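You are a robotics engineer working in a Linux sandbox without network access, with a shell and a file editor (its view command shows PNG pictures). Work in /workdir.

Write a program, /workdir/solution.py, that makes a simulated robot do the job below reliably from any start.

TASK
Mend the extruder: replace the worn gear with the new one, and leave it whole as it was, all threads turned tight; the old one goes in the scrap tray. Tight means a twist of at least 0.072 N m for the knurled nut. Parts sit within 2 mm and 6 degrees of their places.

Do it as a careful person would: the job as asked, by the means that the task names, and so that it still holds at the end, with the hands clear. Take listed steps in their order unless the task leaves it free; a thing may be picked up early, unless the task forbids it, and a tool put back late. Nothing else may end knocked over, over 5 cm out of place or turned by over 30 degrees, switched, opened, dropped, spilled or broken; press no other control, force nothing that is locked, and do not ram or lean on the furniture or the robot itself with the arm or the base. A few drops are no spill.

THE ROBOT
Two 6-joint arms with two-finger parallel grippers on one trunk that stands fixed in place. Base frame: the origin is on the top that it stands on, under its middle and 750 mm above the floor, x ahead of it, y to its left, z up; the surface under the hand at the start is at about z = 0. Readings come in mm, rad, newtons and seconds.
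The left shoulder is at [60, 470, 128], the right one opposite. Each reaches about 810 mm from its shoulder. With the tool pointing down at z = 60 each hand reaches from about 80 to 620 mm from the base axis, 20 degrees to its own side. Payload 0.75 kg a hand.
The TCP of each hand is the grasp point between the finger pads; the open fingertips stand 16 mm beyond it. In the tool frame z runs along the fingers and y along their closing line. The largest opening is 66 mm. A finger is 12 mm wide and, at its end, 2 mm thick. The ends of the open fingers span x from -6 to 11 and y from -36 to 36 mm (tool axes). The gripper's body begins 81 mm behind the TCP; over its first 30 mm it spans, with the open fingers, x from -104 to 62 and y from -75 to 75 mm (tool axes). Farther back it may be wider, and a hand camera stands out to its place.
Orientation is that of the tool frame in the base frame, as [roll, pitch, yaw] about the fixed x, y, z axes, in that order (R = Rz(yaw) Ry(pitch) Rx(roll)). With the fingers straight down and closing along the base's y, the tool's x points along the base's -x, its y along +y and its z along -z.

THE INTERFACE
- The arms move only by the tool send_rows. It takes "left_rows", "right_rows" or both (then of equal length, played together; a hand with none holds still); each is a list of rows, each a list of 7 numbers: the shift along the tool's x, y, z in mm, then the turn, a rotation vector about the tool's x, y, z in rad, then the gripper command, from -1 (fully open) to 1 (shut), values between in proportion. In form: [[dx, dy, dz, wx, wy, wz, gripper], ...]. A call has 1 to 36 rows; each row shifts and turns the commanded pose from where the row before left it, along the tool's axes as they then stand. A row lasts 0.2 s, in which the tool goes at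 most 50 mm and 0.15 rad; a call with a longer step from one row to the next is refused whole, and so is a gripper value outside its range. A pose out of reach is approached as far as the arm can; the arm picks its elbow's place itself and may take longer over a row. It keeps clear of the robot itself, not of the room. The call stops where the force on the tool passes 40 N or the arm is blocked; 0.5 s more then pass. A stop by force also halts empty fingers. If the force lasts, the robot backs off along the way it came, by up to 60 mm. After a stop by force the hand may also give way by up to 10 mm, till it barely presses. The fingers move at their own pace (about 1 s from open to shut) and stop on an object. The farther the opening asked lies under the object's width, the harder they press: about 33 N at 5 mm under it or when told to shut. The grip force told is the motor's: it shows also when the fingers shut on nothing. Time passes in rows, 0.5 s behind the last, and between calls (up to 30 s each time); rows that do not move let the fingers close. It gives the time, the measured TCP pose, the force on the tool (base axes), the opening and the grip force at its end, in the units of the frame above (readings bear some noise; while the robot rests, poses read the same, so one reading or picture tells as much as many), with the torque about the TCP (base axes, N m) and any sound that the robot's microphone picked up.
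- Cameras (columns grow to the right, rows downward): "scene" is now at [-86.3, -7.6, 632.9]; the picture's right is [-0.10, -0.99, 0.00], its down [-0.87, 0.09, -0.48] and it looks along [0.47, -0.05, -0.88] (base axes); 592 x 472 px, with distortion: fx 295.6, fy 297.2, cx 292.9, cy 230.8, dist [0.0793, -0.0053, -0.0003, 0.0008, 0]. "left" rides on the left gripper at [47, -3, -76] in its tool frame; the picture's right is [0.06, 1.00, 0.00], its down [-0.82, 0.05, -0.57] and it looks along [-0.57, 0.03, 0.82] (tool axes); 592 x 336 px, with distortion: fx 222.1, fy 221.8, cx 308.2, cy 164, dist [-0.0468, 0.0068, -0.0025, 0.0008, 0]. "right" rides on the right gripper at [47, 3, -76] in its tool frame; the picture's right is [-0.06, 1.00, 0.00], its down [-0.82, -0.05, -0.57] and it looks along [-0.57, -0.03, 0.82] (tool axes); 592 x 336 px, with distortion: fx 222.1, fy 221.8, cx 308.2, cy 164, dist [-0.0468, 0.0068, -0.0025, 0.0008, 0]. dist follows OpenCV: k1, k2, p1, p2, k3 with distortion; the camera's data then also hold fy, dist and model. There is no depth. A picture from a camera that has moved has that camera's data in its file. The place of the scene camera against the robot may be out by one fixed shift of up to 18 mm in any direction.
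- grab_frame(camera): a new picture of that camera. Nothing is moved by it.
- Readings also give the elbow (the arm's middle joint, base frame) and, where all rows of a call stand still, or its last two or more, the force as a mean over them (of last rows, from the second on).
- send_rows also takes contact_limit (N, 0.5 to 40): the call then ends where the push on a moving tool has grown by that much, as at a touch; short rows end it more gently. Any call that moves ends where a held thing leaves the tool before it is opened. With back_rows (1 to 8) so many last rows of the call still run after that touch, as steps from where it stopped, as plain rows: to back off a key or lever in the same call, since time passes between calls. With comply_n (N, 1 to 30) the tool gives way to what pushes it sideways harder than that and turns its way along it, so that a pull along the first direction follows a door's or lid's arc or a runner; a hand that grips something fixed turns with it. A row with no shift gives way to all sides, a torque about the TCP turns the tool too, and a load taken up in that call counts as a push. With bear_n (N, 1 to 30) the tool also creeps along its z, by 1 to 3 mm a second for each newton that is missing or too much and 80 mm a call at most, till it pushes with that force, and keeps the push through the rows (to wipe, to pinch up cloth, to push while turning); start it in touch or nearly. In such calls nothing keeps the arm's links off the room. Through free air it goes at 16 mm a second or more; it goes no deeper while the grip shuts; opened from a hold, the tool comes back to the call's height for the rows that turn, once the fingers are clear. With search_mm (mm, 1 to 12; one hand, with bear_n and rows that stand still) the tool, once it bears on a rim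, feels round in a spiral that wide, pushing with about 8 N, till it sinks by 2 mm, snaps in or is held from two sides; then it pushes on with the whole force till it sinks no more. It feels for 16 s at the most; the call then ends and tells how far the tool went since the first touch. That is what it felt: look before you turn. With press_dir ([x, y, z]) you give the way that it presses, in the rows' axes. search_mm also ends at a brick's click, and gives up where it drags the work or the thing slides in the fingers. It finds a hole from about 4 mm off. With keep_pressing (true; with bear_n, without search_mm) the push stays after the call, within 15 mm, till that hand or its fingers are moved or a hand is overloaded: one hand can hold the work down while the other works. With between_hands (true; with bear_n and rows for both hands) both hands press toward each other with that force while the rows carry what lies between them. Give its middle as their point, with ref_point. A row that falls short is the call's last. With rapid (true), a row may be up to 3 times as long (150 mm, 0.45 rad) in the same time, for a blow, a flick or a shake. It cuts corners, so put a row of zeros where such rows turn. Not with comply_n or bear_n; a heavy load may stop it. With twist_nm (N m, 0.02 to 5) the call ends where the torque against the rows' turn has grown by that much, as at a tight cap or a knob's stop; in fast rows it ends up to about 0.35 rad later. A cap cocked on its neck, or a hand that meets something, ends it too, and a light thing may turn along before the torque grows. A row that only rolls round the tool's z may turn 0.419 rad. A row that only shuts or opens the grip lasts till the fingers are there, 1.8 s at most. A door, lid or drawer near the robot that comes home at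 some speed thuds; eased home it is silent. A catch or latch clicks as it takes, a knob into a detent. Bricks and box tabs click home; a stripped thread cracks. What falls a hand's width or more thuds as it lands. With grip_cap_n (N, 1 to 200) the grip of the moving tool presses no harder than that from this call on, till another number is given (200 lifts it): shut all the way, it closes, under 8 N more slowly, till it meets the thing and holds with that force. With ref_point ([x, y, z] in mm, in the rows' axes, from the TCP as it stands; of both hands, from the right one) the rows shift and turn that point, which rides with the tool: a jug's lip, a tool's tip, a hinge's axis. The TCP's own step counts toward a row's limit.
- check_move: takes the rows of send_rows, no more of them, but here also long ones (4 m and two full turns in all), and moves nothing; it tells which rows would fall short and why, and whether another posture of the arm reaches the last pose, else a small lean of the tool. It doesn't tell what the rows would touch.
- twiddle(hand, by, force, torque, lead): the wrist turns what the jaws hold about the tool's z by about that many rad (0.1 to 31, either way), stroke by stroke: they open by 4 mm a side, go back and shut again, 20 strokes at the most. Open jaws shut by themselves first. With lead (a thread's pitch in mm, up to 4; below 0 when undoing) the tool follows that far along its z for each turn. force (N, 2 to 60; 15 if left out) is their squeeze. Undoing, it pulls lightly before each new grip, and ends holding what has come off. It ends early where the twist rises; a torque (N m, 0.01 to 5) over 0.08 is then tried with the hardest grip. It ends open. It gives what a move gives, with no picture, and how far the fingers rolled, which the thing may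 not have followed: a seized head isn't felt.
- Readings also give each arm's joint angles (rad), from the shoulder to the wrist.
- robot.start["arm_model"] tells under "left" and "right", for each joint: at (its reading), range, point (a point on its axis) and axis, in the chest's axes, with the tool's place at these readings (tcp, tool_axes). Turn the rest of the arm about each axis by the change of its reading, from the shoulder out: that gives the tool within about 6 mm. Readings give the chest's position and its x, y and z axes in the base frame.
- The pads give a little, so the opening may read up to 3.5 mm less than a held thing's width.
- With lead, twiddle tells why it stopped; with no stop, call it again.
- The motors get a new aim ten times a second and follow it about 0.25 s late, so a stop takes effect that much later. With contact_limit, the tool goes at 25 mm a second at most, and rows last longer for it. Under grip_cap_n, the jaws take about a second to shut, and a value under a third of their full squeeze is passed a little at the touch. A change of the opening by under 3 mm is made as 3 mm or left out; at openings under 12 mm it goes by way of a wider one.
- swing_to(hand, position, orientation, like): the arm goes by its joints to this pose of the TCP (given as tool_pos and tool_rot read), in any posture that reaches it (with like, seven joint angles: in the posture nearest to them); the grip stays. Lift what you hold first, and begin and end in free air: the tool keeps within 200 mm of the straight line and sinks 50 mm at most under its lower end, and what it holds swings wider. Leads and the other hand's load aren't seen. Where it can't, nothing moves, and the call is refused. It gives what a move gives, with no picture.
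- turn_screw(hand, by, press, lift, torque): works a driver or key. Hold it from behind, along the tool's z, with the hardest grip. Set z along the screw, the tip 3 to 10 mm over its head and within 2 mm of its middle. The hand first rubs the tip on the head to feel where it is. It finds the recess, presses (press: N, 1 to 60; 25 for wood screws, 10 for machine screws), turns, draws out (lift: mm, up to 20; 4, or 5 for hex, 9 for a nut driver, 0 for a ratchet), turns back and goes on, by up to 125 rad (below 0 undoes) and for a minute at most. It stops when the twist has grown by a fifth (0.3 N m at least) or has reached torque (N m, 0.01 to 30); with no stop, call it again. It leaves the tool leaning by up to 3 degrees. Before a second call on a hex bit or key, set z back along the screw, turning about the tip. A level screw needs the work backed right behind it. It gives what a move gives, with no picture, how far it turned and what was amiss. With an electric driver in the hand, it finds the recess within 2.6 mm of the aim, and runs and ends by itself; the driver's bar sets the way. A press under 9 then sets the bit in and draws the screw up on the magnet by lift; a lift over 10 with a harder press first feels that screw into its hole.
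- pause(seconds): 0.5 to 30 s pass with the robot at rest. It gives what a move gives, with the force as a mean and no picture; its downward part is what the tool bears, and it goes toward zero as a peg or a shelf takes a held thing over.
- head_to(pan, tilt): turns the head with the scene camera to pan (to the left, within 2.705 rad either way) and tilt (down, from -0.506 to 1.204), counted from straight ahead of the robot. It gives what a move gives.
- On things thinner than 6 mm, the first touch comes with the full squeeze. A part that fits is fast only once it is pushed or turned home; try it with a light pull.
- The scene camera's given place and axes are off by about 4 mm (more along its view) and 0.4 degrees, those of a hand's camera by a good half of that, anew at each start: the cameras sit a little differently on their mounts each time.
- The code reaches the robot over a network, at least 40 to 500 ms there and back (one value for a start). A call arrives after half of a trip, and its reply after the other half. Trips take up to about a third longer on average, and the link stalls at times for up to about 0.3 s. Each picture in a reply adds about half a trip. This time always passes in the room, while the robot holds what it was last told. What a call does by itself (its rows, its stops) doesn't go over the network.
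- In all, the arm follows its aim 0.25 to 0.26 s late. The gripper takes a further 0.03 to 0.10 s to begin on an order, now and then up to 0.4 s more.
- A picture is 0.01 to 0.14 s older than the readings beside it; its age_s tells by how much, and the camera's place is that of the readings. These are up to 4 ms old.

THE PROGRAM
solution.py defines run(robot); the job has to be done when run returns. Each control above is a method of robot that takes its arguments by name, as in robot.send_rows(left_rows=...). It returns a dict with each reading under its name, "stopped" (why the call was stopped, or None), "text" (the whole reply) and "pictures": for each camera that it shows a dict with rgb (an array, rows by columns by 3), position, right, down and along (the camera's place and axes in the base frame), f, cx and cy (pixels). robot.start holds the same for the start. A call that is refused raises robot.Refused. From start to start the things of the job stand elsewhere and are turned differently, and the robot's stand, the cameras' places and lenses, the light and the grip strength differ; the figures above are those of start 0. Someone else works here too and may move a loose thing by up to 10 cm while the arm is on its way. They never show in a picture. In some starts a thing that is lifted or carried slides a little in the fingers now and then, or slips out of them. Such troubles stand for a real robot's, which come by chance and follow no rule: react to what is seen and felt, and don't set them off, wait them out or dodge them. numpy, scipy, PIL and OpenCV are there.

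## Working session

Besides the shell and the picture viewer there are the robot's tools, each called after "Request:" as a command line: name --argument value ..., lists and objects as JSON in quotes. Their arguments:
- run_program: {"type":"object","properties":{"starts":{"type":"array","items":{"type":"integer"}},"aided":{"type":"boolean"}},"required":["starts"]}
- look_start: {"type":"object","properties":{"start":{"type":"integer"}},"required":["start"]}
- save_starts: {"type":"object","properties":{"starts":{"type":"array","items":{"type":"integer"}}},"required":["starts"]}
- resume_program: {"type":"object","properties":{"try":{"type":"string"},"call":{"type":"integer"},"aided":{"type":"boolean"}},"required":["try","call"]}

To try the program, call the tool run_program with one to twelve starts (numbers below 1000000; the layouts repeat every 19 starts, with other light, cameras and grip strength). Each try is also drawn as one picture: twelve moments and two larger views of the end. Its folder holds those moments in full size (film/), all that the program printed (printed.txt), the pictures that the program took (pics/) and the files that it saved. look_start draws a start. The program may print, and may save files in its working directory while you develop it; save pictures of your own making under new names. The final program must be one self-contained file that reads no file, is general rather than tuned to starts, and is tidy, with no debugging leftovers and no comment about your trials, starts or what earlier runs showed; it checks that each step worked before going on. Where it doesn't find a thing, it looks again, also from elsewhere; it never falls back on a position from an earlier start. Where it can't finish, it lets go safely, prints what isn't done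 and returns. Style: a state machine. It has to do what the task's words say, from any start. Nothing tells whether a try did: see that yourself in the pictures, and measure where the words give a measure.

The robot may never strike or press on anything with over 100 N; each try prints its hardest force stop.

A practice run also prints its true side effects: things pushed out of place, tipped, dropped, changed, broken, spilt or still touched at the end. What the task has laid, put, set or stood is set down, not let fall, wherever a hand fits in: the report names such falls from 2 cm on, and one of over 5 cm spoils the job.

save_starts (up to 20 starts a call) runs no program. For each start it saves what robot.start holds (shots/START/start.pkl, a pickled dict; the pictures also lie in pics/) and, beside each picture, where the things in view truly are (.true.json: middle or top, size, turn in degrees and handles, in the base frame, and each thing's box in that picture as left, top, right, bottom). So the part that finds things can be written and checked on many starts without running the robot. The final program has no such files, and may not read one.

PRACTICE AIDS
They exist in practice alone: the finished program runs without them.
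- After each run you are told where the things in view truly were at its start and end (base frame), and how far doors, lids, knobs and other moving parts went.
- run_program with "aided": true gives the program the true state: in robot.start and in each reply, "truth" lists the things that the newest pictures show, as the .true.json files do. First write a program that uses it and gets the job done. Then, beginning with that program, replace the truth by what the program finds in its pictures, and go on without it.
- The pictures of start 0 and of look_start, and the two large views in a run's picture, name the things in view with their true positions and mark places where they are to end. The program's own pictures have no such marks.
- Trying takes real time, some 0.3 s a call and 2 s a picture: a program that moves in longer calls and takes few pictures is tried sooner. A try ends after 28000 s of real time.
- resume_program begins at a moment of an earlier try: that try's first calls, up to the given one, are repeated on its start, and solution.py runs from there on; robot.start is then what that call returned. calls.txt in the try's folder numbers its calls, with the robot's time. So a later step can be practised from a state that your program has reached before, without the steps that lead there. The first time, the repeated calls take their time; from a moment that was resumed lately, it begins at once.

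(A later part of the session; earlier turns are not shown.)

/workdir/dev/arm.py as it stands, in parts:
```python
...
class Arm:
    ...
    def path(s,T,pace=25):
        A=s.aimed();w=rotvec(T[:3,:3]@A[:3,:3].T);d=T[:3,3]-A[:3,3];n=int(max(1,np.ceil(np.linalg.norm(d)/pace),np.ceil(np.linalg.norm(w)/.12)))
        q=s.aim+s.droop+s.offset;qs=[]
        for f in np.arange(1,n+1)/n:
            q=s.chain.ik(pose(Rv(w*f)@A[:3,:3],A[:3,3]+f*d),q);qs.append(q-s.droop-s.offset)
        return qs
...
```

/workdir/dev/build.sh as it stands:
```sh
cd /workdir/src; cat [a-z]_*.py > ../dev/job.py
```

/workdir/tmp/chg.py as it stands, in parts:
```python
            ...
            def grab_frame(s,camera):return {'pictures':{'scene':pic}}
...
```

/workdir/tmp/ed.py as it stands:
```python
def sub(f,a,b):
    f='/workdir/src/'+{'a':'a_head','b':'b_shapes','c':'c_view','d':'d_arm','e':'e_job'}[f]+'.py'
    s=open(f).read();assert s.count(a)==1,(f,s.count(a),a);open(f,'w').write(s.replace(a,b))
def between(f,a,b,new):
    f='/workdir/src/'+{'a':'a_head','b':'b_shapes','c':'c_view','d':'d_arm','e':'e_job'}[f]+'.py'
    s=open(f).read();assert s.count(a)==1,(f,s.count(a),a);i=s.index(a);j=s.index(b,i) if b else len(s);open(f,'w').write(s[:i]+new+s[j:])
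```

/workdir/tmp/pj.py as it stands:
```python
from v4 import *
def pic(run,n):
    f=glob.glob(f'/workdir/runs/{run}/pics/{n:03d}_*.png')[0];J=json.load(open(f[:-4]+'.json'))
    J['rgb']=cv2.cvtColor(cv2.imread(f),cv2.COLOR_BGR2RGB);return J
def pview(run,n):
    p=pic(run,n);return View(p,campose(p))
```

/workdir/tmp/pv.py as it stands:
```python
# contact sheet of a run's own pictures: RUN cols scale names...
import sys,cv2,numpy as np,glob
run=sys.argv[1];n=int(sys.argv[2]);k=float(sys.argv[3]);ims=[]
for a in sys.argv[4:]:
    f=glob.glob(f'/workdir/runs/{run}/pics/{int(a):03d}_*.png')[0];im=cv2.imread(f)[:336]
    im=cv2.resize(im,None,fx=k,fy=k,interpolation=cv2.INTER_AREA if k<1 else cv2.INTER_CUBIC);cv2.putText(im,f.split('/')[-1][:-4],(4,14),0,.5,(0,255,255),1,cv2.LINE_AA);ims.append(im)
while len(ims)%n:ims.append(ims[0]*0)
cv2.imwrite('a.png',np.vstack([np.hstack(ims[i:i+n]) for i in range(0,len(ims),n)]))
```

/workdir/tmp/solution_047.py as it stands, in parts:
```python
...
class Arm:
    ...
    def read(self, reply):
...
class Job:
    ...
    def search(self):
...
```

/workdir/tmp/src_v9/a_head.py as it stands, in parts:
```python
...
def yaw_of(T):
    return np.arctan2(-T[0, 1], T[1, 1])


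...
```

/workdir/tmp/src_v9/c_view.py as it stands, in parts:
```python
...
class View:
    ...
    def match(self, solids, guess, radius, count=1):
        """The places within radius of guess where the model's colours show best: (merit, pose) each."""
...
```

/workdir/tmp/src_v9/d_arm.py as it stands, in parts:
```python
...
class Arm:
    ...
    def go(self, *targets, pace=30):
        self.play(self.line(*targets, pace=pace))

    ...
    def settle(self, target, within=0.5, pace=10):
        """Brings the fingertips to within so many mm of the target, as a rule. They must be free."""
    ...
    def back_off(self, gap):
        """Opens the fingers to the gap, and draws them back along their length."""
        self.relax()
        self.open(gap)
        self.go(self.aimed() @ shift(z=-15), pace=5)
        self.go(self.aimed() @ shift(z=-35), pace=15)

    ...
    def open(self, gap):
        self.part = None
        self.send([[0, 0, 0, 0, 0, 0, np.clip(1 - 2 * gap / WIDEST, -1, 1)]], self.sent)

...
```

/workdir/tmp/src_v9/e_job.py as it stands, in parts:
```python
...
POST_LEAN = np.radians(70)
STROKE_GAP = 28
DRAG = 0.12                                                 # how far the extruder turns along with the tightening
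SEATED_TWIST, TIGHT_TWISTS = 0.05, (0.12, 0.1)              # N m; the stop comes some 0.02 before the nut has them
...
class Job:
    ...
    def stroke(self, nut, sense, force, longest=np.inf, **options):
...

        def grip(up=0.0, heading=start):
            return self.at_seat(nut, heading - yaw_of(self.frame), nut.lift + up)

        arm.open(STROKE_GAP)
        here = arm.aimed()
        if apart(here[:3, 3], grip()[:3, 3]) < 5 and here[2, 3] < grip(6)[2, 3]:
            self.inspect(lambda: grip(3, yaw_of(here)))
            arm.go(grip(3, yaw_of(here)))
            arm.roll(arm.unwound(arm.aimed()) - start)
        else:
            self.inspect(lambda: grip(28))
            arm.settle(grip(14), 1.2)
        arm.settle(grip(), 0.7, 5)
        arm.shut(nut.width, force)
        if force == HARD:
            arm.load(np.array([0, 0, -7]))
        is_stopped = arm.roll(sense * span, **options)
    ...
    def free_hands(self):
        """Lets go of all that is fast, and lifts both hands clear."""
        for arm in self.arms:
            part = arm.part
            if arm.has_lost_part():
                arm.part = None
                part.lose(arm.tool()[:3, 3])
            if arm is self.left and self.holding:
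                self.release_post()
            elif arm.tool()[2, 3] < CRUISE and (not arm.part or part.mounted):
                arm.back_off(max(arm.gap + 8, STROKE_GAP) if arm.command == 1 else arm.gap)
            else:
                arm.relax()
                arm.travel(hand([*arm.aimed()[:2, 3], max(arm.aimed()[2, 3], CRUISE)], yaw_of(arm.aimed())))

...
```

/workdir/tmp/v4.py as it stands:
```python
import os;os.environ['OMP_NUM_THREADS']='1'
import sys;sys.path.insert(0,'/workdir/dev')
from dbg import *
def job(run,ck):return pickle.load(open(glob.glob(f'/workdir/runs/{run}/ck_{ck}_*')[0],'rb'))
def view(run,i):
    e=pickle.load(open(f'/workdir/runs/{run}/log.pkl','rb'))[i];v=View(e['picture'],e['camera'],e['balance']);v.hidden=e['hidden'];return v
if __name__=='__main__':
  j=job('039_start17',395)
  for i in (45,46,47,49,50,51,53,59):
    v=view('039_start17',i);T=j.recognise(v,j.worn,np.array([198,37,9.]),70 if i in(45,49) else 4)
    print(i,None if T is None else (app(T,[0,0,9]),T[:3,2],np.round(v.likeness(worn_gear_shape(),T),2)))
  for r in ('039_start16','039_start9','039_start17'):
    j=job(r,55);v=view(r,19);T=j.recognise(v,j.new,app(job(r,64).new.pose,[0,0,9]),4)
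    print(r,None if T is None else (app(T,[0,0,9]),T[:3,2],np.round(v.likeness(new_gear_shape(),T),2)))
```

View /workdir/runs/047_start123/film.png

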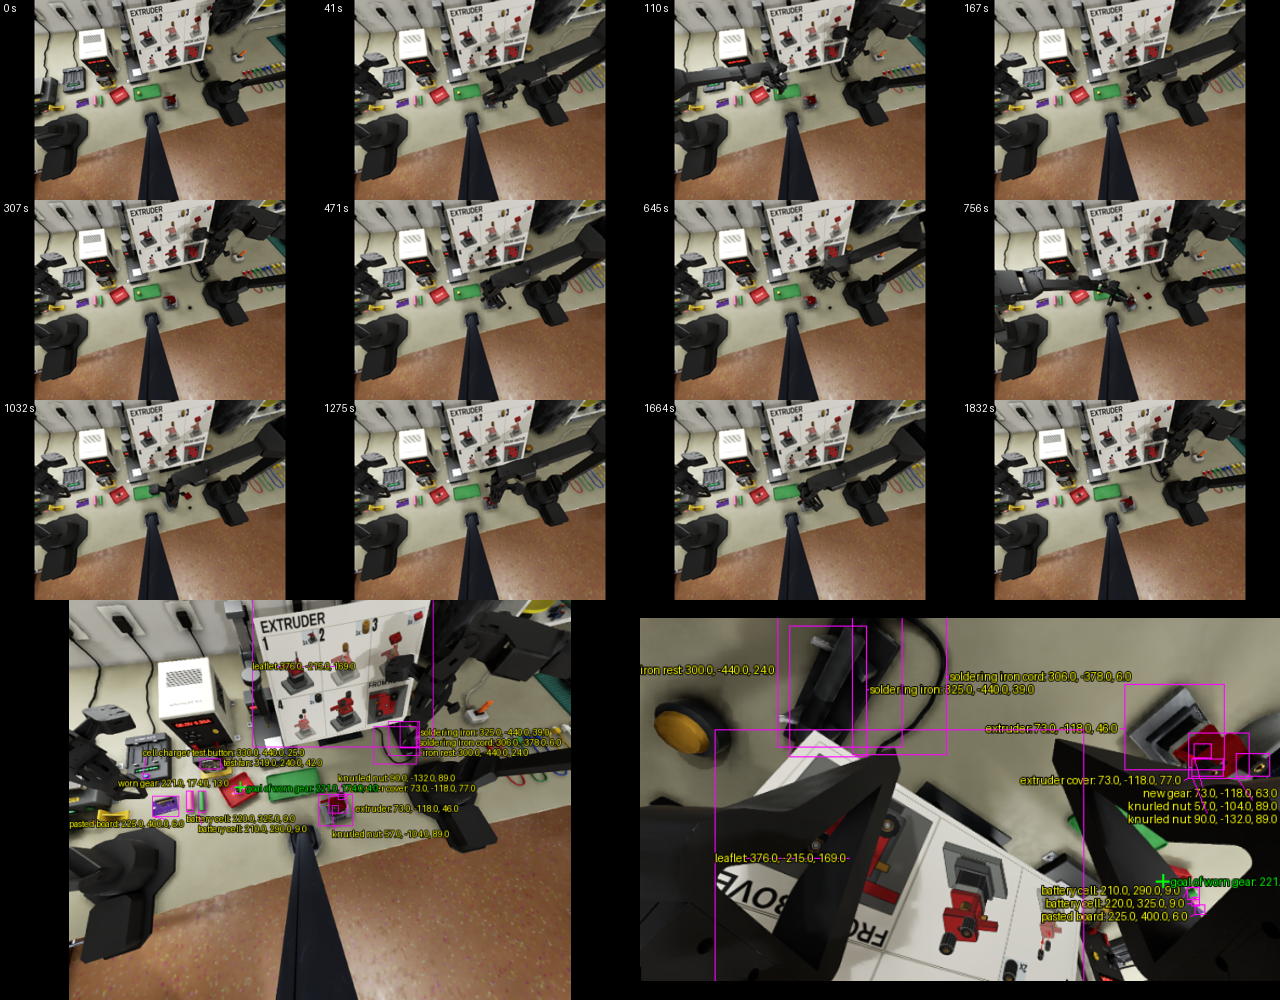

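```bash
cd /workdir/tmp; cat > tr47.py <<'EOF'
from pj import *
run='047_start123'
import re
N=sorted(int(re.match(r'\d+',os.path.basename(f))[0]) for f in glob.glob(f'/workdir/runs/{run}/pics/*_right.png'))
for n in N:
    p=pic(run,n);a=np.array(p['along']);c=np.array(p['position'])
    if c[2]<260: print(n,np.round(c).astype(int),int(np.degrees(np.arctan2(a[1],a[0]))),end=' | ')
EOF
python3 tr47.py; python3 pv.py 047_start123 4 0.55 815 844 854 864 877 887 898 909 922 925 930 934 947 958 973 985
```

```text
11 [  15 -148  236] 2 | 15 [  42 -135  209] 4 | 19 [ 58 -73 214] -35 | 22 [ 76 -89 208] -75 | 26 [  22 -130  218] -36 | 30 [  -5 -145  220] 3 | 33 [  36 -152  212] 43 | 37 [  80 -190  209] 82 | 78 [161 -41 210] 39 | 91 [  87 -106  210] -73 | 104 [ 120 -113  185] -119 | 117 [ 121 -115  186] -118 | 129 [ 118 -114  187] -118 | 140 [ 121 -113  188] -118 | 153 [ 121 -112  188] -118 | 164 [ 121 -113  192] -119 | 180 [ 125 -115  226] -125 | 197 [  50 -209  129] -121 | 217 [ 50 -77 206] -68 | 229 [  42 -160  182] 55 | 240 [  42 -158  182] 55 | 251 [  42 -157  184] 56 | 261 [  41 -158  182] 55 | 272 [  42 -160  181] 55 | 284 [  42 -158  183] 55 | 296 [  41 -158  182] 55 | 306 [  42 -158  184] 55 | 317 [  42 -159  185] 55 | 326 [  42 -159  185] 55 | 340 [  41 -158  184] 55 | 351 [  41 -158  184] 55 | 364 [  41 -156  187] 56 | 376 [  41 -157  187] 55 | 388 [  41 -158  187] 55 | 399 [  42 -159  187] 55 | 412 [  40 -157  186] 55 | 428 [ 28 -91 222] -34 | 443 [ 146 -190  127] -44 | 463 [  75 -184  209] 80 | 483 [  91 -222  126] -74 | 498 [  44 -169  205] 40 | 535 [102 -91 198] -119 | 570 [238 -21 130] 177 | 622 [161  15 132] 40 | 643 [  60 -178  223] 68 | 647 [  64 -173  191] 67 | 659 [  65 -171  191] 67 | 672 [  64 -171  190] 67 | 705 [  65 -172  188] 68 | 729 [  91 -308  128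] 69 | 752 [ 65 -91 212] -73 | 757 [ 70 -92 195] -73 | 793 [ -25 -246  133] 0 | 810 [ 112 -108  218] -118 | 815 [ 117 -114  198] -124 | 844 [  86 -102  186] -79 | 854 [  81 -104  188] -73 | 864 [  82 -104  187] -73 | 877 [  82 -104  188] -73 | 887 [  82 -104  186] -73 | 898 [  83 -105  187] -73 | 909 [  50 -126  186] -29 | 922 [102 -96 241] -122 | 925 [115 -97 241] -153 | 930 [  40 -137  213] 11 | 934 [115 -88 211] -120 | 947 [121 -91 187] -120 | 958 [129 -96 186] -133 | 973 [ 211 -192  135] -136 | 985 [  36 -141  218] 56 | 988 [  39 -139  193] 54 | 1009 [ 47 -59 188] -68 | 1019 [ 46 -56 189] -68 | 1029 [ 44 -55 188] -67 | 1038 [ 43 -56 188] -67 | 1048 [ 45 -54 187] -67 | 1058 [ 44 -53 188] -67 | 1068 [ 43 -54 188] -67 | 1080 [ 42 -55 187] -67 | 1089 [ 42 -55 188] -67 | 1099 [ 42 -54 184] -67 | 1109 [ 42 -56 185] -67 | 1121 [ 41 -55 186] -67 | 1133 [ 40 -57 185] -67 | 1145 [ 40 -56 185] -67 | 1155 [ 39 -56 185] -67 | 1165 [ 39 -56 185] -67 | 1175 [  14 -125  182] 31 | 1186 [  26 -139  184] 51 | 1203 [  34 -133  215] 4 | 1206 [ -1 -98 214] -2 | 
```

View /workdir/tmp/a.png

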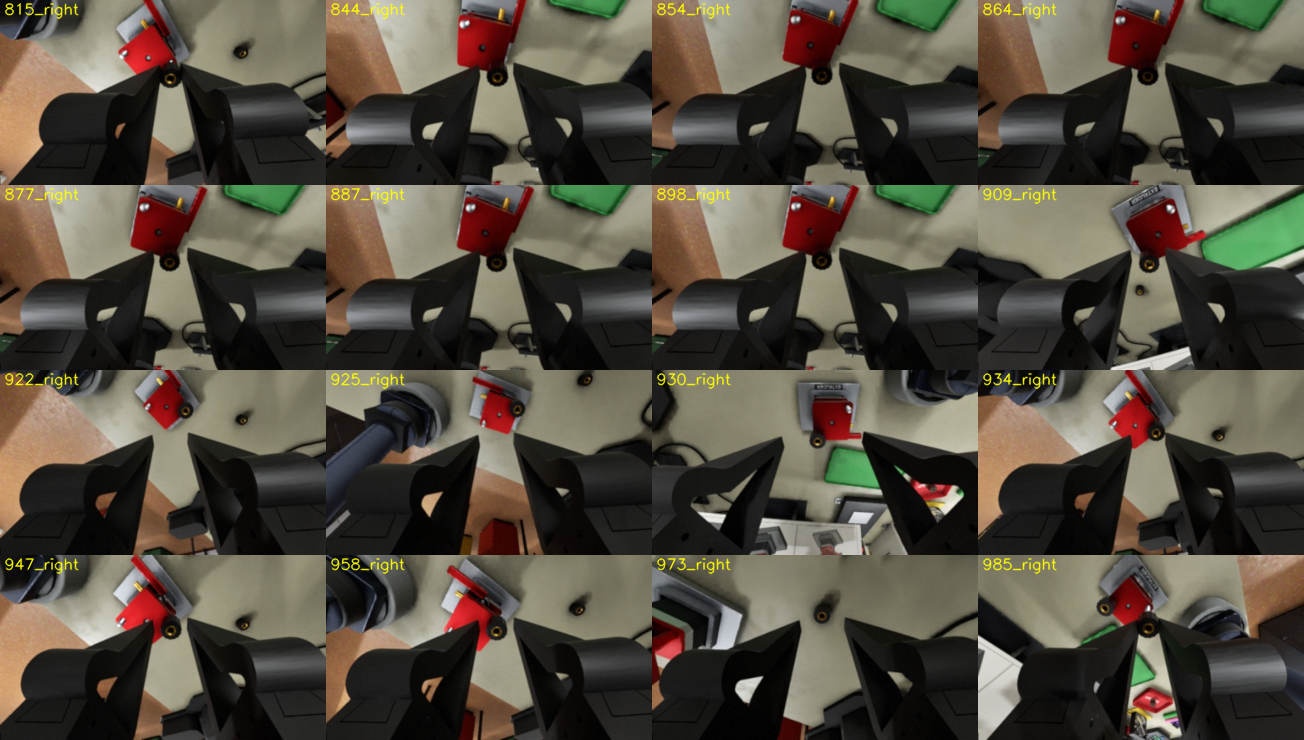

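```bash
cd /workdir/runs/047_start123; wc -l calls.txt; python3 - <<'EOF'
L=[l.split() for l in open('calls.txt')]
g=[i for i,l in enumerate(L) if l[3]=='grab_frame']
import glob,re,os
N=sorted(int(re.match(r'\d+',os.path.basename(f))[0]) for f in glob.glob('pics/*.png'))
N=[n for n in N if n]
print(len(g),len(N))
m={n:i for n,i in zip(N,g)}
for i in range(m[887],m[925]+1):print(' '.join(L[i]),[n for n in N if m[n]==i])
EOF
ls film; cat pics/909_right.json | cut -c1-900; sed -n 1,200p /workdir/dev/wrap.py
```

```text
1149 calls.txt
114 114
827 1312.3 s grab_frame [887]
828 1313.8 s send_rows []
829 1317.5 s send_rows []
830 1319.1 s send_rows []
831 1320.5 s send_rows []
832 1322.0 s send_rows []
833 1323.8 s send_rows []
834 1329.4 s send_rows []
835 1330.7 s send_rows []
836 1331.7 s send_rows []
837 1333.0 s pause []
838 1333.4 s grab_frame [898]
839 1335.0 s send_rows []
840 1338.6 s send_rows []
841 1340.3 s send_rows []
842 1341.7 s send_rows []
843 1352.6 s send_rows []
844 1354.4 s pause []
845 1355.6 s send_rows []
846 1356.7 s send_rows []
847 1358.0 s pause []
848 1358.4 s grab_frame [909]
849 1360.0 s send_rows []
850 1363.2 s send_rows []
851 1364.9 s send_rows []
852 1366.3 s send_rows []
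853 1367.3 s send_rows []
854 1368.4 s send_rows []
855 1370.0 s send_rows []
856 1371.5 s send_rows []
857 1372.5 s send_rows []
858 1373.7 s send_rows []
859 1375.1 s send_rows []
860 1376.4 s pause []
861 1376.8 s grab_frame [922]
862 1380.1 s send_rows []
863 1381.4 s pause []
864 1381.8 s grab_frame [925]
00_0s.png
01_41s.png
02_110s.png
03_167s.png
04_307s.png
05_471s.png
06_645s.png
07_756s.png
08_1032s.png
09_1275s.png
10_1664s.png
11_1832s.png
{"position": [50.4, -126.1, 186.1], "right": [0.5285, 0.8481, 0.0358], "down": [0.6823, -0.4495, 0.5766], "along": [0.5052, -0.2803, -0.8162], "f": 222.1, "cx": 308.2, "cy": 164.0, "fy": 221.8, "dist": [-0.0468, 0.0068, -0.0025, 0.0008, 0], "model": "radial", "age_s": 0.02}
"""Dev harness: logs what job.py does, checkpoints its state before each state, and can resume."""
import sys,pickle,os,time,traceback,builtins;sys.path.insert(0,'/workdir/dev')
import job
from job import *
np.set_printoptions(precision=2,suppress=True,linewidth=220)
class Counting:
    def __init__(s,robot,n=0):s._r=robot;s.n=n;s.t=robot.start['time'];s.start=robot.start;s.Refused=robot.Refused;s.truth=None;s.last=None
    def __getattr__(s,k):
        f=getattr(s._r,k)
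        def g(**kw):
            s.n+=1;r=f(**kw);s.t=r.get('time',s.t)
            if r.get('truth'):s.truth=r['truth']
            if 'time' in r:s.last=r
            CALLS.append((s.n,k,kw,{a:b for a,b in r.items() if a!='pictures'}))
            if r.get('stopped'):say('STOPPED',r['stopped'])
            if r.get('heard'):say('HEARD',r['heard'])
            return r
        return g
LAST=[None];R=None;LOG=[];CALLS=[];OUT=open('say.txt','w',buffering=1)
def say(*a):builtins.print(f'[{R.n} {R.t:.0f}s]',*a,file=OUT)
def hook(cls,name,after):
    f=getattr(cls,name)
    def g(s,*a,**k):
        n=R.n;r=f(s,*a,**k);after(s,a,k,r,R.n-n);return r
    g.__name__=name;setattr(cls,name,g)
def deg(T):return np.degrees(rotvec(T[:3,:3]))
def install():
    def onfit(v,a,k,r,n):
        if not hasattr(v,'id'):v.id=len(LOG);LOG.append(dict(picture=v.picture,camera=v.camera,balance=v.balance,hidden=v.hidden,n=R.n,fits=[],truth=R.truth,q=getattr(v,'q',None),gap=getattr(v,'gap',None)))
        LOG[v.id]['fits'].append((a[0],a[1],a[2],r[0],r[1]))
    hook(View,'fit',onfit)
    def onfind(v,a,k,r,n):
        if a[2] in (8,12):return
        if len(a[0])<5 and a[3] is not FREE:say(' like',np.round(v.likeness(a[0],r[0]),2))
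        c=[0,0,max(s.z1 for s in a[0])-10];say(' find v%s'%getattr(v,'id','-'),round(r[1],2),'at',r[0][:3,3],round(np.degrees(yaw_of(r[0])),1),'moved',app(r[0],c)-app(a[1][0],c))
    hook(View,'find',onfind)
    hook(Arm,'settle',lambda s,a,k,r,n:say(' settle',n,app(s.tool(),[0,0,14])-app(a[0],[0,0,14]),np.degrees(rotvec(s.tool()[:3,:3]@a[0][:3,:3].T))))
    hook(Arm,'glide',lambda s,a,k,r,n:say(' glide',round(a[0],1),r,'lag',(s.tool()-s.aimed())[:3,3],'z',round(s.tool()[2,3],1),'Fz',[c[3][s.side+'_contact_force'][2] for c in CALLS[len(CALLS)-n:]]))
    if not os.environ.get('QUIET'):hook(Arm,'roll',lambda s,a,k,r,n:say(' roll',round(a[0],2),'lag',(s.tool()-s.aimed())[:3,3],'J6',round(1000*(s.sent-s.q)[5],1),'M',R.last[s.side+'_moment'][2],'F',s.force,'gap',s.gap,R.last[s.side+'_finger_force']))
    hook(Arm,'bear',lambda s,a,k,r,n:say(' bear',a[0],n,'moved',(s.tool()-s.aimed())[:3,3],'F',s.force))
    hook(Arm,'load',lambda s,a,k,r,n:say('  load',a[0],'at',s.tool()[:3,3],'F',s.force))
    hook(Job,'plan_hold',lambda s,a,k,r,n:say(' plan',np.degrees(r[0]),r[1],np.degrees(r[2:])))
    job.print=say
    hook(Job,'lift_seen',lambda s,a,k,r,n:say(' lift',a[0].name,r,[(round(f[4],2),(inv(s.frame)@f[3])[:3,3]-a[0].seat) for f in [max((f for f in LOG[-1]['fits'] if f[2][5]==3),key=lambda f:f[4])]]))
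    hook(Job,'recognise',lambda s,a,k,r,n:say(' recognise',['v%s'%getattr(v,'id','-') for v in a[0]],a[1].name,None if r is None else (app(r,a[1].middle),r[:3,2],[round(v.likeness(a[1].shape(),v.fit(a[1].shape(),r,STANDING)[0])[0],2) for v in a[0]])))
    hook(Job,'spot',lambda s,a,k,r,n:say(' spot v%d'%(len(LOG)-1),n,a[1].name,app(a[1].pose,a[1].middle),a[1].pose[:3,2],round(LAST[0].likeness(a[1].shape(),a[1].pose)[0],2)))
    hook(Arm,'look',lambda s,a,k,r,n:LAST.__setitem__(0,r))
    hook(Job,'glance',lambda s,a,k,r,n:say(' glance v%d'%(len(LOG)-1),r is not None,round(max(f[4] for f in LOG[-1]['fits'] if len(f[0])>8),2),s.frame[:3,3],round(np.degrees(yaw_of(s.frame)),1)))
    hook(Job,'likely_places',lambda s,a,k,r,n:say(' places',[np.int32(p[:2]).tolist() for p in r[:12]]))
    hook(Arm,'shut',lambda s,a,k,r,n:say(' shut',s.gap))
    hook(Arm,'fit_offsets',lambda s,a,k,r,n:say(' offsets',np.degrees(s.offset),'eye',s.eye[:3,3],'T',r[:3,3],round(np.degrees(yaw_of(r)),1)))
    hook(Job,'measure_hold',lambda s,a,k,r,n:say(' hold v%d'%a[1].id,round(max(f[4] for f in LOG[a[1].id]['fits']),2),a[0].hold[:3,3],deg(hand([0,0,0],0)@a[0].hold)))
    hook(Job,'choose_grip',lambda s,a,k,r,n:say(' grip',r[0][:3,3],'z',r[0][:3,2],r[1:],'ease',round(a[0].ease(r[0])),'righting',np.round(a[1].righting(inv(r[0])@a[1].pose),2),tr(*[n for n in('knurled nut','extruder cover','worn gear','new gear') if a[1].name in n])))
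    hook(Job,'put_down',lambda s,a,k,r,n:say(' put',a[0].tool()[:3,3],a[0].tool()[:3,2],tr('knurled nut','extruder cover','worn gear','new gear')))
def dump(j,name):
    r=j.robot;m=j.mishaps;j.mishaps=j.robot=j.right.robot=j.left.robot=None;pickle.dump(j,open(name,'wb'));j.robot=j.right.robot=j.left.robot=r;j.mishaps=m
def tr(*names):
    return [(t['name'],t['centre'],t['yaw'],t['tilt']) for t in R.truth or [] if 'centre' in t and t['name'] in (names or('extruder','knurled nut','extruder cover','worn gear','new gear'))]
def start(robot,ckpt=None):
    global R
    R=Counting(robot,int(ckpt.split('ck_')[1].split('_')[0]) if ckpt else 0);install()
    if not ckpt:return Job(R)
    j=pickle.load(open('/workdir/runs/'+ckpt,'rb'));j.robot=j.right.robot=j.left.robot=R;j.right.push=j.right.push+np.zeros(3);j.left.push=j.left.push+np.zeros(3)
    fresh=Job(R);j.mishaps=fresh.mishaps;j.arms=j.right,j.left;j.right.other,j.left.other=j.left,j.right
    for p,f in zip(j.parts,fresh.parts):p.grip=f.grip
    for a,b in [(j,fresh),(j.right,fresh.right),(j.left,fresh.left),*zip(j.parts,fresh.parts)]:
        for k,v in vars(b).items():
            if not hasattr(a,k):setattr(a,k,v)
    return j
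STATES=[]
def main(robot,ckpt=None,first='stand_clear',then=None,stop=None,faults=(),limit=2300):
    j=start(robot,ckpt);inject(j,faults)
    try:
        state=getattr(j,first) if first else None
        while state:
            dump(j,f'ck_{R.n}_{state.__name__}.pkl');say('STATE',state.__name__,tr())
            if state.__name__==stop or R.t>limit or j.troubles['search']>1:say('Not done: cut');break
            state=j.step(state) if hasattr(j,'step') else state()
        dump(j,f'ck_{R.n}_end.pkl')
        if then:then(j)
    except Exception:
        say(traceback.format_exc());dump(j,f'ck_{R.n}_crash.pkl')
    finally:
        pickle.dump(LOG,open('log.pkl','wb'));pickle.dump(CALLS,open('calls.pkl','wb'))

# ---- fault injection: ('drop', part index, k-th travel with it, fraction, lean deg) / ('fool', state, visit, what, dx, dy, dyaw)
def inject(j,faults):
    count=Counter();travel=Arm.travel;step=Job.step
    def t(s,target):
        if s.part is None:return travel(s,target)
        k=j.parts.index(s.part);count[k]+=1
        for f in faults:
            if f[:3]==('drop',k,count[k]):
                aims=s.route(target);n=int(round(f[3]*len(aims)))
                if n:s.play(aims[:n])
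                T=s.aimed()
                if f[4]:
                    s.go(hand(T[:3,3],s.bearing(T[:3,3])+1.5));T=s.aimed();s.go(T@pose(turn([0,-np.radians(f[4]),0])))
                p=s.part;s.open(p.width+14);say('INJECTED drop',p.name,s.tool()[:3,3]);s.go(T);s.read(R.pause(seconds=1));say('  lies',tr(*[n for n in('knurled nut','extruder cover','worn gear','new gear') if p.name in n]));s.part=p
                s.send([[0,0,0,0,0,0,1]],s.sent)
        return travel(s,target)
    def st(s,state):
        for f in faults:
            if f[:3]==('fool',state.__name__,s.visits[state.__name__]+1):
                say('INJECTED',f);D=lambda T:shift(f[4],f[5])@T@upright([0,0,0],np.radians(f[6]))
                if f[3]=='frame':s.set_frame(D(s.frame))
                elif f[3]=='scrap':s.scrap=D(s.scrap)
                else:s.parts[f[3]].pose=D(s.parts[f[3]].pose)
        return step(s,state)
    Arm.travel=t;Job.step=st
def number():return int(os.getcwd().split('start')[-1].split('_')[0])
```

```bash
cd /workdir; cat > solution.py <<'EOF'
def run(robot):
    s = robot.start
    print(s['text'][:1500])
    for cam in ('right', 'scene'):
        r = robot.grab_frame(camera=cam)
        print([(t['name'], t['centre'], t['yaw'], t['tilt']) for t in r.get('truth', []) if t['name'] in ('extruder', 'knurled nut')])
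EOF
```

```text
(no output)
```

Request:
resume_program --try "047_start123" --call 850 --aided true

```text
start 123: the program ran to its end; ended at 1364 s after 2 calls; force stops 0; side effects: ex nut1 is still touched; picture: runs/048_start123/film.png
truly, at the start (base frame, mm): extruder middle [83.0, -139.0, 46.0], turned -95.0 degrees; extruder cover middle [83.0, -139.0, 77.0], turned -95.0 degrees; new gear middle [202.0, 48.0, 13.0], turned -92.0 degrees; knurled nut middle [69.0, -123.0, 89.0], turned -95.0 degrees; knurled nut middle [97.0, -156.0, 89.0], turned -95.0 degrees; scrap top [221.0, 174.0, 4.0], turned -69.0 degrees; leaflet middle [376.0, -215.0, 169.0], turned -90.0 degrees; soldering iron middle [325.0, -440.0, 39.0], turned -90.0 degrees; cell charger test button middle [330.0, 440.0, 25.0], slid to -0.0 (shut 0.0, open 3.0); cell charger middle [400.0, 440.0, 17.0], turned -90.0 degrees; iron rest middle [300.0, -440.0, 24.0], turned -90.0 degrees; soldering iron cord middle [306.0, -378.0, 6.0]; bench power supply volts dial middle [399.0, 272.0, 75.0], turned to 0.0 degrees (shut 0.0, open 180.0); reflow hot plate start button middle [252.0, 575.0, 28.0], slid to -0.0 (shut 0.0, open 3.0); bench power supply power switch middle [403.0, 290.0, 28.0], turned to -7.0 degrees (shut -7.0, open 7.0); rough bracket middle [220.0, 520.0, 21.0], turned -90.0 degrees
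truly, at the end (base frame, mm): extruder middle [70.0, -121.0, 52.0], turned -80.0 degrees; extruder cover middle [63.0, -122.0, 83.0], turned -80.0 degrees; knurled nut middle [176.0, -225.0, 7.0], turned 50.0 degrees; knurled nut middle [78.0, -135.0, 97.0], turned -7.0 degrees; worn gear middle [221.0, 174.0, 13.0], turned 5.0 degrees; scrap top [221.0, 174.0, 4.0], turned -69.0 degrees; battery cell middle [220.0, 325.0, 9.0], turned 0.0 degrees; battery cell middle [210.0, 290.0, 9.0], turned 0.0 degrees; spares tray middle [200.0, -7.0, 5.0], turned -93.0 degrees; pasted board middle [225.0, 400.0, 6.0], turned -86.0 degrees; test fan middle [319.0, 240.0, 42.0], turned to 0.0 degrees (shut 0.0, open 360.0); cell charger test button middle [330.0, 440.0, 25.0], slid to -0.0 (shut 0.0, open 3.0); bench power supply volts dial middle [399.0, 272.0, 75.0], turned to 0.0 degrees (shut 0.0, open 180.0); scrap tray middle [221.0, 174.0, 10.0], turned -69.0 degrees; rough bracket middle [220.0, 520.0, 21.0], turned -90.0 degrees; bench power supply power switch middle [403.0, 290.0, 28.0], turned to -7.0 degrees (shut -7.0, open 7.0)
truly, parts that move: cell charger test button slides from 0 (shut) to 3 (open) mm: -0 at the start, -0 to -0 on the way, -0 at the end; bench power supply volts dial turns from 0 (shut) to 180 (open) degrees: 0 at the start, 0 to 0 on the way, 0 at the end; reflow hot plate start button slides from 0 (shut) to 3 (open) mm: -0 at the start, -0 to -0 on the way, -0 at the end; bench power supply power switch turns from -7 (shut) to 7 (open) degrees: -7 at the start, -7 to -7 on the way, -7 at the end; test fan turns from 0 (shut) to 360 (open) degrees: 0 at the start, 0 to 0 on the way, 0 at the end; bench power supply output button slides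 from 0 (shut) to 3 (open) mm: -0 at the start, -0 to -0 on the way, -0 at the end; insert press knob slides from 0 (shut) to 75 (open) mm: -0 at the start, -0 to -0 on the way, -0 at the end
time: 1363.2
left_tool_pos: [186.8, 339.3, 201.0]
left_tool_rot: [-3.128, 0.014, 2.356]
left_contact_force: [0.0, -0.4, -0.1]
left_moment: [0.04, -0.01, 0.03]
left_finger_gap: 33.6
left_finger_force: 0.1
left_joint angles: [0.785, -0.602, 0.0, 2.201, 0.014, 1.531, 0.0]
left_elbow: [-25.0, 555.0, 409.1]
right_tool_pos: [100.3, -143.2, 116.2]
right_tool_rot: [3.136, -0.066, 1.07]
right_contact_force: [5.6, -0.6, 10.4]
right_moment: [0.0, 0.17, -0.1]
right_finger_gap: 27.6
right_finger_force: 0.1
right_joint angles: [1.466, -0.063, 0.0, 2.03, -0.033, 1.115, -2.733]
right_elbow: [64.1, -430.0, 431.0]
right joints allow a turn about the tool's z of: [5.76, -0.175]
chest position: [-0.2, 0.1, 127.9]
chest axes: [[1.0, 0.0, 0.0], [0.0, 1.0, -0.0001], [0.0, 0.0001, 1.0]]
head pan, tilt: [-0.251, 1.201]
[('extruder', [70.0, -121.0, 52.0], -80.0, 13), ('knurled nut', [176.0, -225.0, 7.0], 50.0, 0), ('knurled nut', [78.0, -135.0, 97.0], -7.0, 13)]
[('extruder', [70.0, -121.0, 52.0], -80.0, 13), ('knurled nut', [176.0, -225.0, 7.0], 50.0, 0), ('knurled nut', [78.0, -135.0, 97.0], -7.0, 13)]
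```

```bash
cd /workdir; ls runs/048_start123/pics; python3 - <<'EOF'
import cv2,glob,numpy as np
a=cv2.imread(sorted(glob.glob('runs/048_start123/pics/*right.png'))[-1])
b=cv2.imread('runs/047_start123/pics/909_right.png')
cv2.imwrite('tmp/a.png',np.hstack([cv2.resize(x[:220,150:470],None,fx=2,fy=2,interpolation=cv2.INTER_CUBIC) for x in (b,a)]))
EOF
cat > solution.py <<'EOF'
def run(robot):
    def show(r):
        print(r['time'], r['right_tool_pos'], r['right_tool_rot'], r['right_contact_force'], r['right_joint angles'], r['right_finger_gap'], r['stopped'])
        r = robot.grab_frame(camera='right')
        print('   ', [(t['name'], t['centre'], t['yaw'], t['tilt']) for t in r.get('truth', []) if t['name'] in ('extruder', 'knurled nut') and t['centre'][2] > 30])
    show(robot.start)
    g = 1 - 2 * 28 / 66
    for k in range(6):
        show(robot.send_rows(right_rows=[[0, 0, 0, 0, 0, -0.393, g]] * 2))
EOF
```

```text
915_right.json
915_right.png
916_scene.json
916_scene.png
```

View /workdir/tmp/a.png

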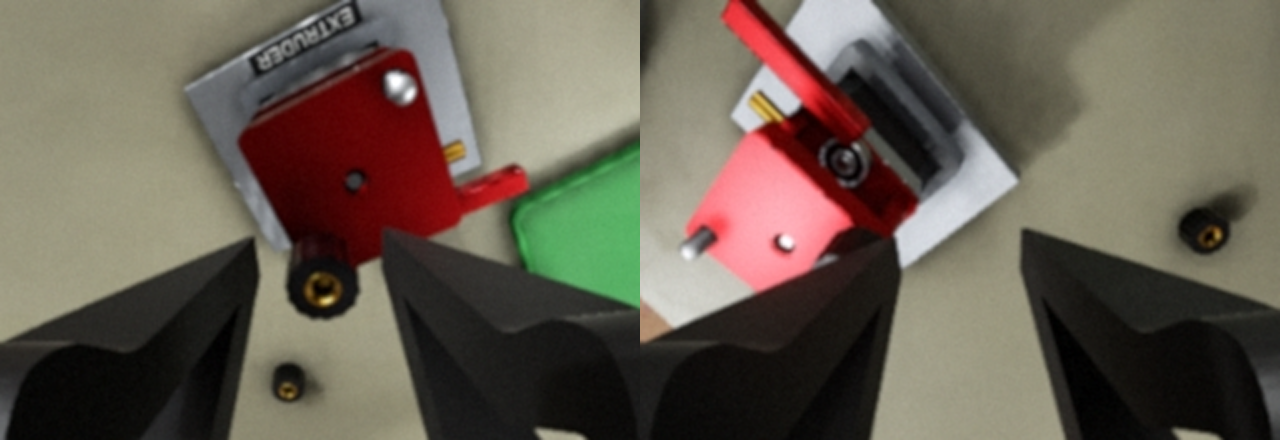

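Request:
resume_program --try "047_start123" --call 849 --aided true

```text
start 123: the program ran to its end; ended at 1371 s after 13 calls; force stops 0; side effects: ex nut1 is still touched; picture: runs/049_start123/film.png
truly, at the start (base frame, mm): extruder middle [83.0, -139.0, 46.0], turned -95.0 degrees; extruder cover middle [83.0, -139.0, 77.0], turned -95.0 degrees; new gear middle [202.0, 48.0, 13.0], turned -92.0 degrees; knurled nut middle [69.0, -123.0, 89.0], turned -95.0 degrees; knurled nut middle [97.0, -156.0, 89.0], turned -95.0 degrees; scrap top [221.0, 174.0, 4.0], turned -69.0 degrees; leaflet middle [376.0, -215.0, 169.0], turned -90.0 degrees; soldering iron middle [325.0, -440.0, 39.0], turned -90.0 degrees; cell charger test button middle [330.0, 440.0, 25.0], slid to -0.0 (shut 0.0, open 3.0); cell charger middle [400.0, 440.0, 17.0], turned -90.0 degrees; iron rest middle [300.0, -440.0, 24.0], turned -90.0 degrees; soldering iron cord middle [306.0, -378.0, 6.0]; bench power supply volts dial middle [399.0, 272.0, 75.0], turned to 0.0 degrees (shut 0.0, open 180.0); reflow hot plate start button middle [252.0, 575.0, 28.0], slid to -0.0 (shut 0.0, open 3.0); bench power supply power switch middle [403.0, 290.0, 28.0], turned to -7.0 degrees (shut -7.0, open 7.0); rough bracket middle [220.0, 520.0, 21.0], turned -90.0 degrees
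truly, at the end (base frame, mm): extruder middle [89.0, -130.0, 46.0], turned -86.0 degrees; extruder cover middle [89.0, -129.0, 78.0], turned -86.0 degrees; knurled nut middle [176.0, -225.0, 7.0], turned 50.0 degrees; knurled nut middle [106.0, -144.0, 89.0], turned -12.0 degrees; worn gear middle [221.0, 174.0, 13.0], turned 5.0 degrees; scrap top [221.0, 174.0, 4.0], turned -69.0 degrees; battery cell middle [220.0, 325.0, 9.0], turned 0.0 degrees; battery cell middle [210.0, 290.0, 9.0], turned 0.0 degrees; spares tray middle [200.0, -7.0, 5.0], turned -93.0 degrees; pasted board middle [225.0, 400.0, 6.0], turned -86.0 degrees; test fan middle [319.0, 240.0, 42.0], turned to 0.0 degrees (shut 0.0, open 360.0); cell charger test button middle [330.0, 440.0, 25.0], slid to -0.0 (shut 0.0, open 3.0); bench power supply volts dial middle [399.0, 272.0, 75.0], turned to 0.0 degrees (shut 0.0, open 180.0); scrap tray middle [221.0, 174.0, 10.0], turned -69.0 degrees; rough bracket middle [220.0, 520.0, 21.0], turned -90.0 degrees; bench power supply power switch middle [403.0, 290.0, 28.0], turned to -7.0 degrees (shut -7.0, open 7.0)
truly, parts that move: cell charger test button slides from 0 (shut) to 3 (open) mm: -0 at the start, -0 to -0 on the way, -0 at the end; bench power supply volts dial turns from 0 (shut) to 180 (open) degrees: 0 at the start, 0 to 0 on the way, 0 at the end; reflow hot plate start button slides from 0 (shut) to 3 (open) mm: -0 at the start, -0 to -0 on the way, -0 at the end; bench power supply power switch turns from -7 (shut) to 7 (open) degrees: -7 at the start, -7 to -7 on the way, -7 at the end; test fan turns from 0 (shut) to 360 (open) degrees: 0 at the start, 0 to 0 on the way, 0 at the end; bench power supply output button slides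 from 0 (shut) to 3 (open) mm: -0 at the start, -0 to -0 on the way, -0 at the end; insert press knob slides from 0 (shut) to 75 (open) mm: -0 at the start, -0 to -0 on the way, -0 at the end
1360.0 [89.9, -147.7, 110.5] [3.105, -0.001, 2.641] [0.3, -2.2, -0.2] [1.487, -0.058, 0.0, 2.042, -0.014, 1.122, 1.993] 28.3 None
    [('extruder', [82.0, -137.0, 46.0], -98.0, 0), ('knurled nut', [95.0, -154.0, 89.0], -24.0, 0)]
1361.8 [89.5, -147.6, 109.1] [3.121, 0.026, -2.869] [-1.0, -2.3, -0.1] [1.491, -0.051, 0.0, 2.04, -0.019, 1.126, 1.225] 28.3 None
    [('extruder', [82.0, -137.0, 46.0], -98.0, 0), ('knurled nut', [95.0, -154.0, 89.0], -24.0, 0)]
1363.6 [91.1, -148.1, 109.3] [-3.131, 0.033, -2.086] [1.0, -3.6, -0.1] [1.489, -0.051, 0.0, 2.04, -0.026, 1.129, 0.443] 28.8 None
    [('extruder', [84.0, -136.0, 46.0], -95.0, 0), ('knurled nut', [98.0, -152.0, 89.0], -21.0, 0)]
1365.3 [94.8, -148.1, 109.5] [-3.106, 0.018, -1.307] [2.2, -2.4, -0.2] [1.48, -0.051, 0.0, 2.04, -0.031, 1.126, -0.342] 28.8 None
    [('extruder', [85.0, -133.0, 46.0], -91.0, 1), ('knurled nut', [100.0, -149.0, 90.0], -17.0, 1)]
1367.0 [94.4, -147.3, 109.6] [-3.103, -0.01, -0.517] [1.8, -0.8, -1.5] [1.48, -0.051, 0.0, 2.04, -0.03, 1.122, -1.133] 28.8 None
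    [('extruder', [86.0, -133.0, 46.0], -91.0, 0), ('knurled nut', [101.0, -149.0, 89.0], -17.0, 0)]
1368.8 [89.1, -145.9, 109.5] [-3.115, -0.028, 0.276] [-0.2, -0.8, 0.1] [1.492, -0.051, 0.0, 2.039, -0.021, 1.119, -1.918] 28.3 None
    [('extruder', [86.0, -133.0, 46.0], -91.0, 0), ('knurled nut', [101.0, -149.0, 89.0], -17.0, 0)]
1370.5 [92.6, -147.7, 109.5] [3.129, -0.035, 1.051] [1.6, -4.2, 3.3] [1.485, -0.051, 0.0, 2.039, -0.028, 1.127, -2.697] 29.0 None
    [('extruder', [89.0, -130.0, 46.0], -86.0, 1), ('knurled nut', [106.0, -144.0, 90.0], -12.0, 1)]
```

```bash
cd /workdir; cp tmp/solution_047.py solution.py; ls -d runs/04[0-5]_* | wc -l; cat > tmp/rb.py <<'EOF'
import glob,re,sys,numpy as np
rows=[]
for d in sorted(sum((glob.glob(f'/workdir/runs/{a}_*') for a in sys.argv[1:]),[])):
    try:L=open(d+'/say.txt').read().split('\n')
    except:continue
    for i,l in enumerate(L):
        m=re.search(r'roll (\S+) lag \[(.*?)\] J6 (\S+) M (\S+) F \[(.*?)\] gap (\S+)',l)
        if m and float(m[6])>24 and float(m[6])<40:
            lag=np.array(m[2].split(),float);F=np.array(m[5].split(),float)
            rows.append((d.split('/')[-1],l.split()[0],float(m[1]),*lag,*F,float(m[6])))
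A=np.array([r[2:] for r in rows]);h=np.hypot(A[:,1],A[:,2])
print(len(A),'lag xy pct',np.percentile(h,[50,90,99,100]).round(1),'z',np.percentile(A[:,3],[0,1,50,99,100]).round(1),'gap',np.percentile(A[:,7],[0,1,50,99,100]))
for k in np.argsort(-h)[:12]:print(rows[k])
EOF
python3 tmp/rb.py 040 041 042 043 044
```

```text
58
1373 lag xy pct [1.4 2.4 3.9 7.9] z [-0.9  0.9  2.8  5.4  7. ] gap [27.4 27.4 27.7 28.5 28.8]
('041_start55', '[919', 0.86, np.float64(-4.62), np.float64(6.45), np.float64(6.53), np.float64(0.3), np.float64(-0.4), np.float64(-1.3), 28.3)
('043_start75', '[646', -3.05, np.float64(-4.56), np.float64(4.16), np.float64(2.07), np.float64(0.8), np.float64(-1.0), np.float64(-1.5), 27.5)
('043_start74', '[668', 0.99, np.float64(-5.46), np.float64(2.67), np.float64(6.64), np.float64(0.1), np.float64(-0.2), np.float64(-1.3), 28.4)
('043_start74', '[209', 5.53, np.float64(2.58), np.float64(4.62), np.float64(3.55), np.float64(1.1), np.float64(2.2), np.float64(-0.1), 27.7)
('044_start81', '[818', 1.51, np.float64(1.59), np.float64(4.95), np.float64(2.39), np.float64(0.8), np.float64(-0.3), np.float64(-1.2), 28.3)
('041_start58', '[841', 1.18, np.float64(-0.89), np.float64(4.77), np.float64(5.55), np.float64(0.2), np.float64(0.8), np.float64(-1.3), 28.4)
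('044_start85', '[840', -2.86, np.float64(-4.43), np.float64(1.52), np.float64(6.96), np.float64(0.5), np.float64(-1.0), np.float64(-1.3), 27.5)
('043_start70', '[686', 1.1, np.float64(-3.32), np.float64(3.13), np.float64(3.69), np.float64(0.3), np.float64(-0.3), np.float64(-1.7), 28.3)
('042_start61', '[701', 1.14, np.float64(-4.48), np.float64(0.74), np.float64(4.83), np.float64(-0.7), np.float64(-1.6), np.float64(-1.3), 28.4)
('042_start54', '[889', 1.06, np.float64(-4.52), np.float64(0.05), np.float64(4.22), np.float64(2.9), np.float64(0.8), np.float64(-1.8), 28.8)
('044_start80', '[1089', -2.89, np.float64(-4.21), np.float64(0.49), np.float64(2.02), np.float64(-0.3), np.float64(-1.3), np.float64(-1.6), 28.5)
('040_start46', '[137', 5.53, np.float64(1.3), np.float64(3.94), np.float64(3.67), np.float64(1.1), np.float64(1.9), np.float64(-0.1), 27.7)
```

```bash
cd /workdir/tmp; cat > e100.py <<'EOF'
from ed import *
sub('e', "STROKE_GAP = 28\n", "STROKE_GAP = 35                                             # as clear of the nut in the fingers as of the other one\n")
sub('e', "            arm.go(grip(3, yaw_of(here)))\n", "            arm.settle(grip(3, yaw_of(here)), 1.5)\n")
sub('e', "arm.back_off(max(arm.gap + 8, STROKE_GAP) if arm.command == 1 else arm.gap)", "arm.back_off(max(arm.gap, 20) + 8 if arm.command == 1 else arm.gap)")
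EOF
python3 e100.py; cd ..; sh dev/build.sh; python3 tmp/smoke.py; cd tmp; cat > tr47.py <<'EOF'
from pj import *
import re
run=sys.argv[1];lo,hi=int(sys.argv[2]),int(sys.argv[3])
N=sorted((int(re.match(r'\d+',os.path.basename(f))[0]),f[-9:-4].strip('_')) for f in glob.glob(f'/workdir/runs/{run}/pics/*.png'))
for n,c in N:
    if lo<=n<=hi:
        p=pic(run,n);print(n,c[0],*np.round(p['position']).astype(int),end=' | ')
print()
EOF
python3 tr47.py 047_start122 380 720; python3 tr47.py 047_start117 480 760; python3 tr47.py 047_start120 560 900
```

```text
undefined set()
attrs set()
unused {'run', '__init__'}
long lines []
388 r 180 -114 203 | 431 r 156 -131 240 | 435 s -91 -3 628 | 438 r 110 -70 216 | 441 r 114 -70 137 | 444 r 139 -9 137 | 447 r 175 -97 134 | 453 l 115 -18 129 | 457 l 114 -34 120 | 477 l 162 286 170 | 480 l 193 298 136 | 497 s -91 -3 628 | 500 l 162 298 210 | 503 l 163 288 136 | 506 l 229 291 136 | 509 l 166 220 139 | 511 s -91 -3 628 | 515 l 275 134 136 | 529 l 92 -4 129 | 546 r 96 5 138 | 558 r 181 -117 224 | 562 r 184 -120 193 | 576 r 184 -121 194 | 596 r 184 -120 193 | 608 r 184 -120 194 | 647 r 184 -119 193 | 672 r 60 -169 131 | 692 r 229 -189 213 | 696 r 226 -186 192 | 
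500 r 218 57 128 | 518 l 170 45 139 | 521 l 236 30 138 | 531 r 213 -240 239 | 536 s -93 3 627 | 539 l 253 78 214 | 542 l 272 62 140 | 546 l 272 62 139 | 560 l 248 264 167 | 563 l 247 265 139 | 577 s -93 3 627 | 581 l 179 162 136 | 598 l 243 13 125 | 615 r 185 -27 137 | 618 r 173 -33 138 | 631 r 281 -240 222 | 638 r 280 -238 189 | 673 r 278 -237 189 | 694 r 157 -272 127 | 714 r 288 -213 215 | 719 r 292 -217 190 | 752 r 227 -92 132 | 
565 r 74 -250 130 | 585 r 138 -151 210 | 588 r 138 -150 190 | 622 r 173 -266 131 | 637 r 123 -148 215 | 640 r 120 -152 194 | 659 r 90 -138 186 | 669 r 87 -138 186 | 682 r 88 -140 186 | 691 r 87 -141 185 | 700 r 88 -141 184 | 710 r 88 -142 184 | 721 r 57 -164 187 | 733 r 127 -159 184 | 750 r 238 -224 130 | 753 r 217 -287 131 | 762 r 118 -215 235 | 766 s -97 -19 626 | 769 r 212 -304 210 | 772 r 185 -329 134 | 776 r 187 -327 134 | 799 r 144 -189 235 | 801 s -97 -19 626 | 804 r 143 -18 137 | 820 s -97 -19 626 | 823 r 98 -13 216 | 826 r 99 -11 137 | 829 r 128 -72 134 | 832 r 180 5 130 | 837 r 98 -12 135 | 855 r 126 -112 218 | 859 r 123 -114 193 | 877 r 123 -111 211 | 887 r 86 -100 188 | 898 r 85 -101 187 | 
```

```bash
cd /workdir/tmp; python3 pv.py 047_start122 4 0.55 388 431 438 441 444 453 457 477; cp a.png b1.png; python3 pv.py 047_start117 4 0.55 500 518 521 542; cp a.png b2.png;  python3 pv.py 047_start120 4 0.55 750 753 769 772 776 804 826 837; python3 -c "
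import cv2,numpy as np
cv2.imwrite('a.png',np.vstack([cv2.imread(f) for f in ('b1.png','b2.png','a.png')]))"
```

```text
(no output)
```

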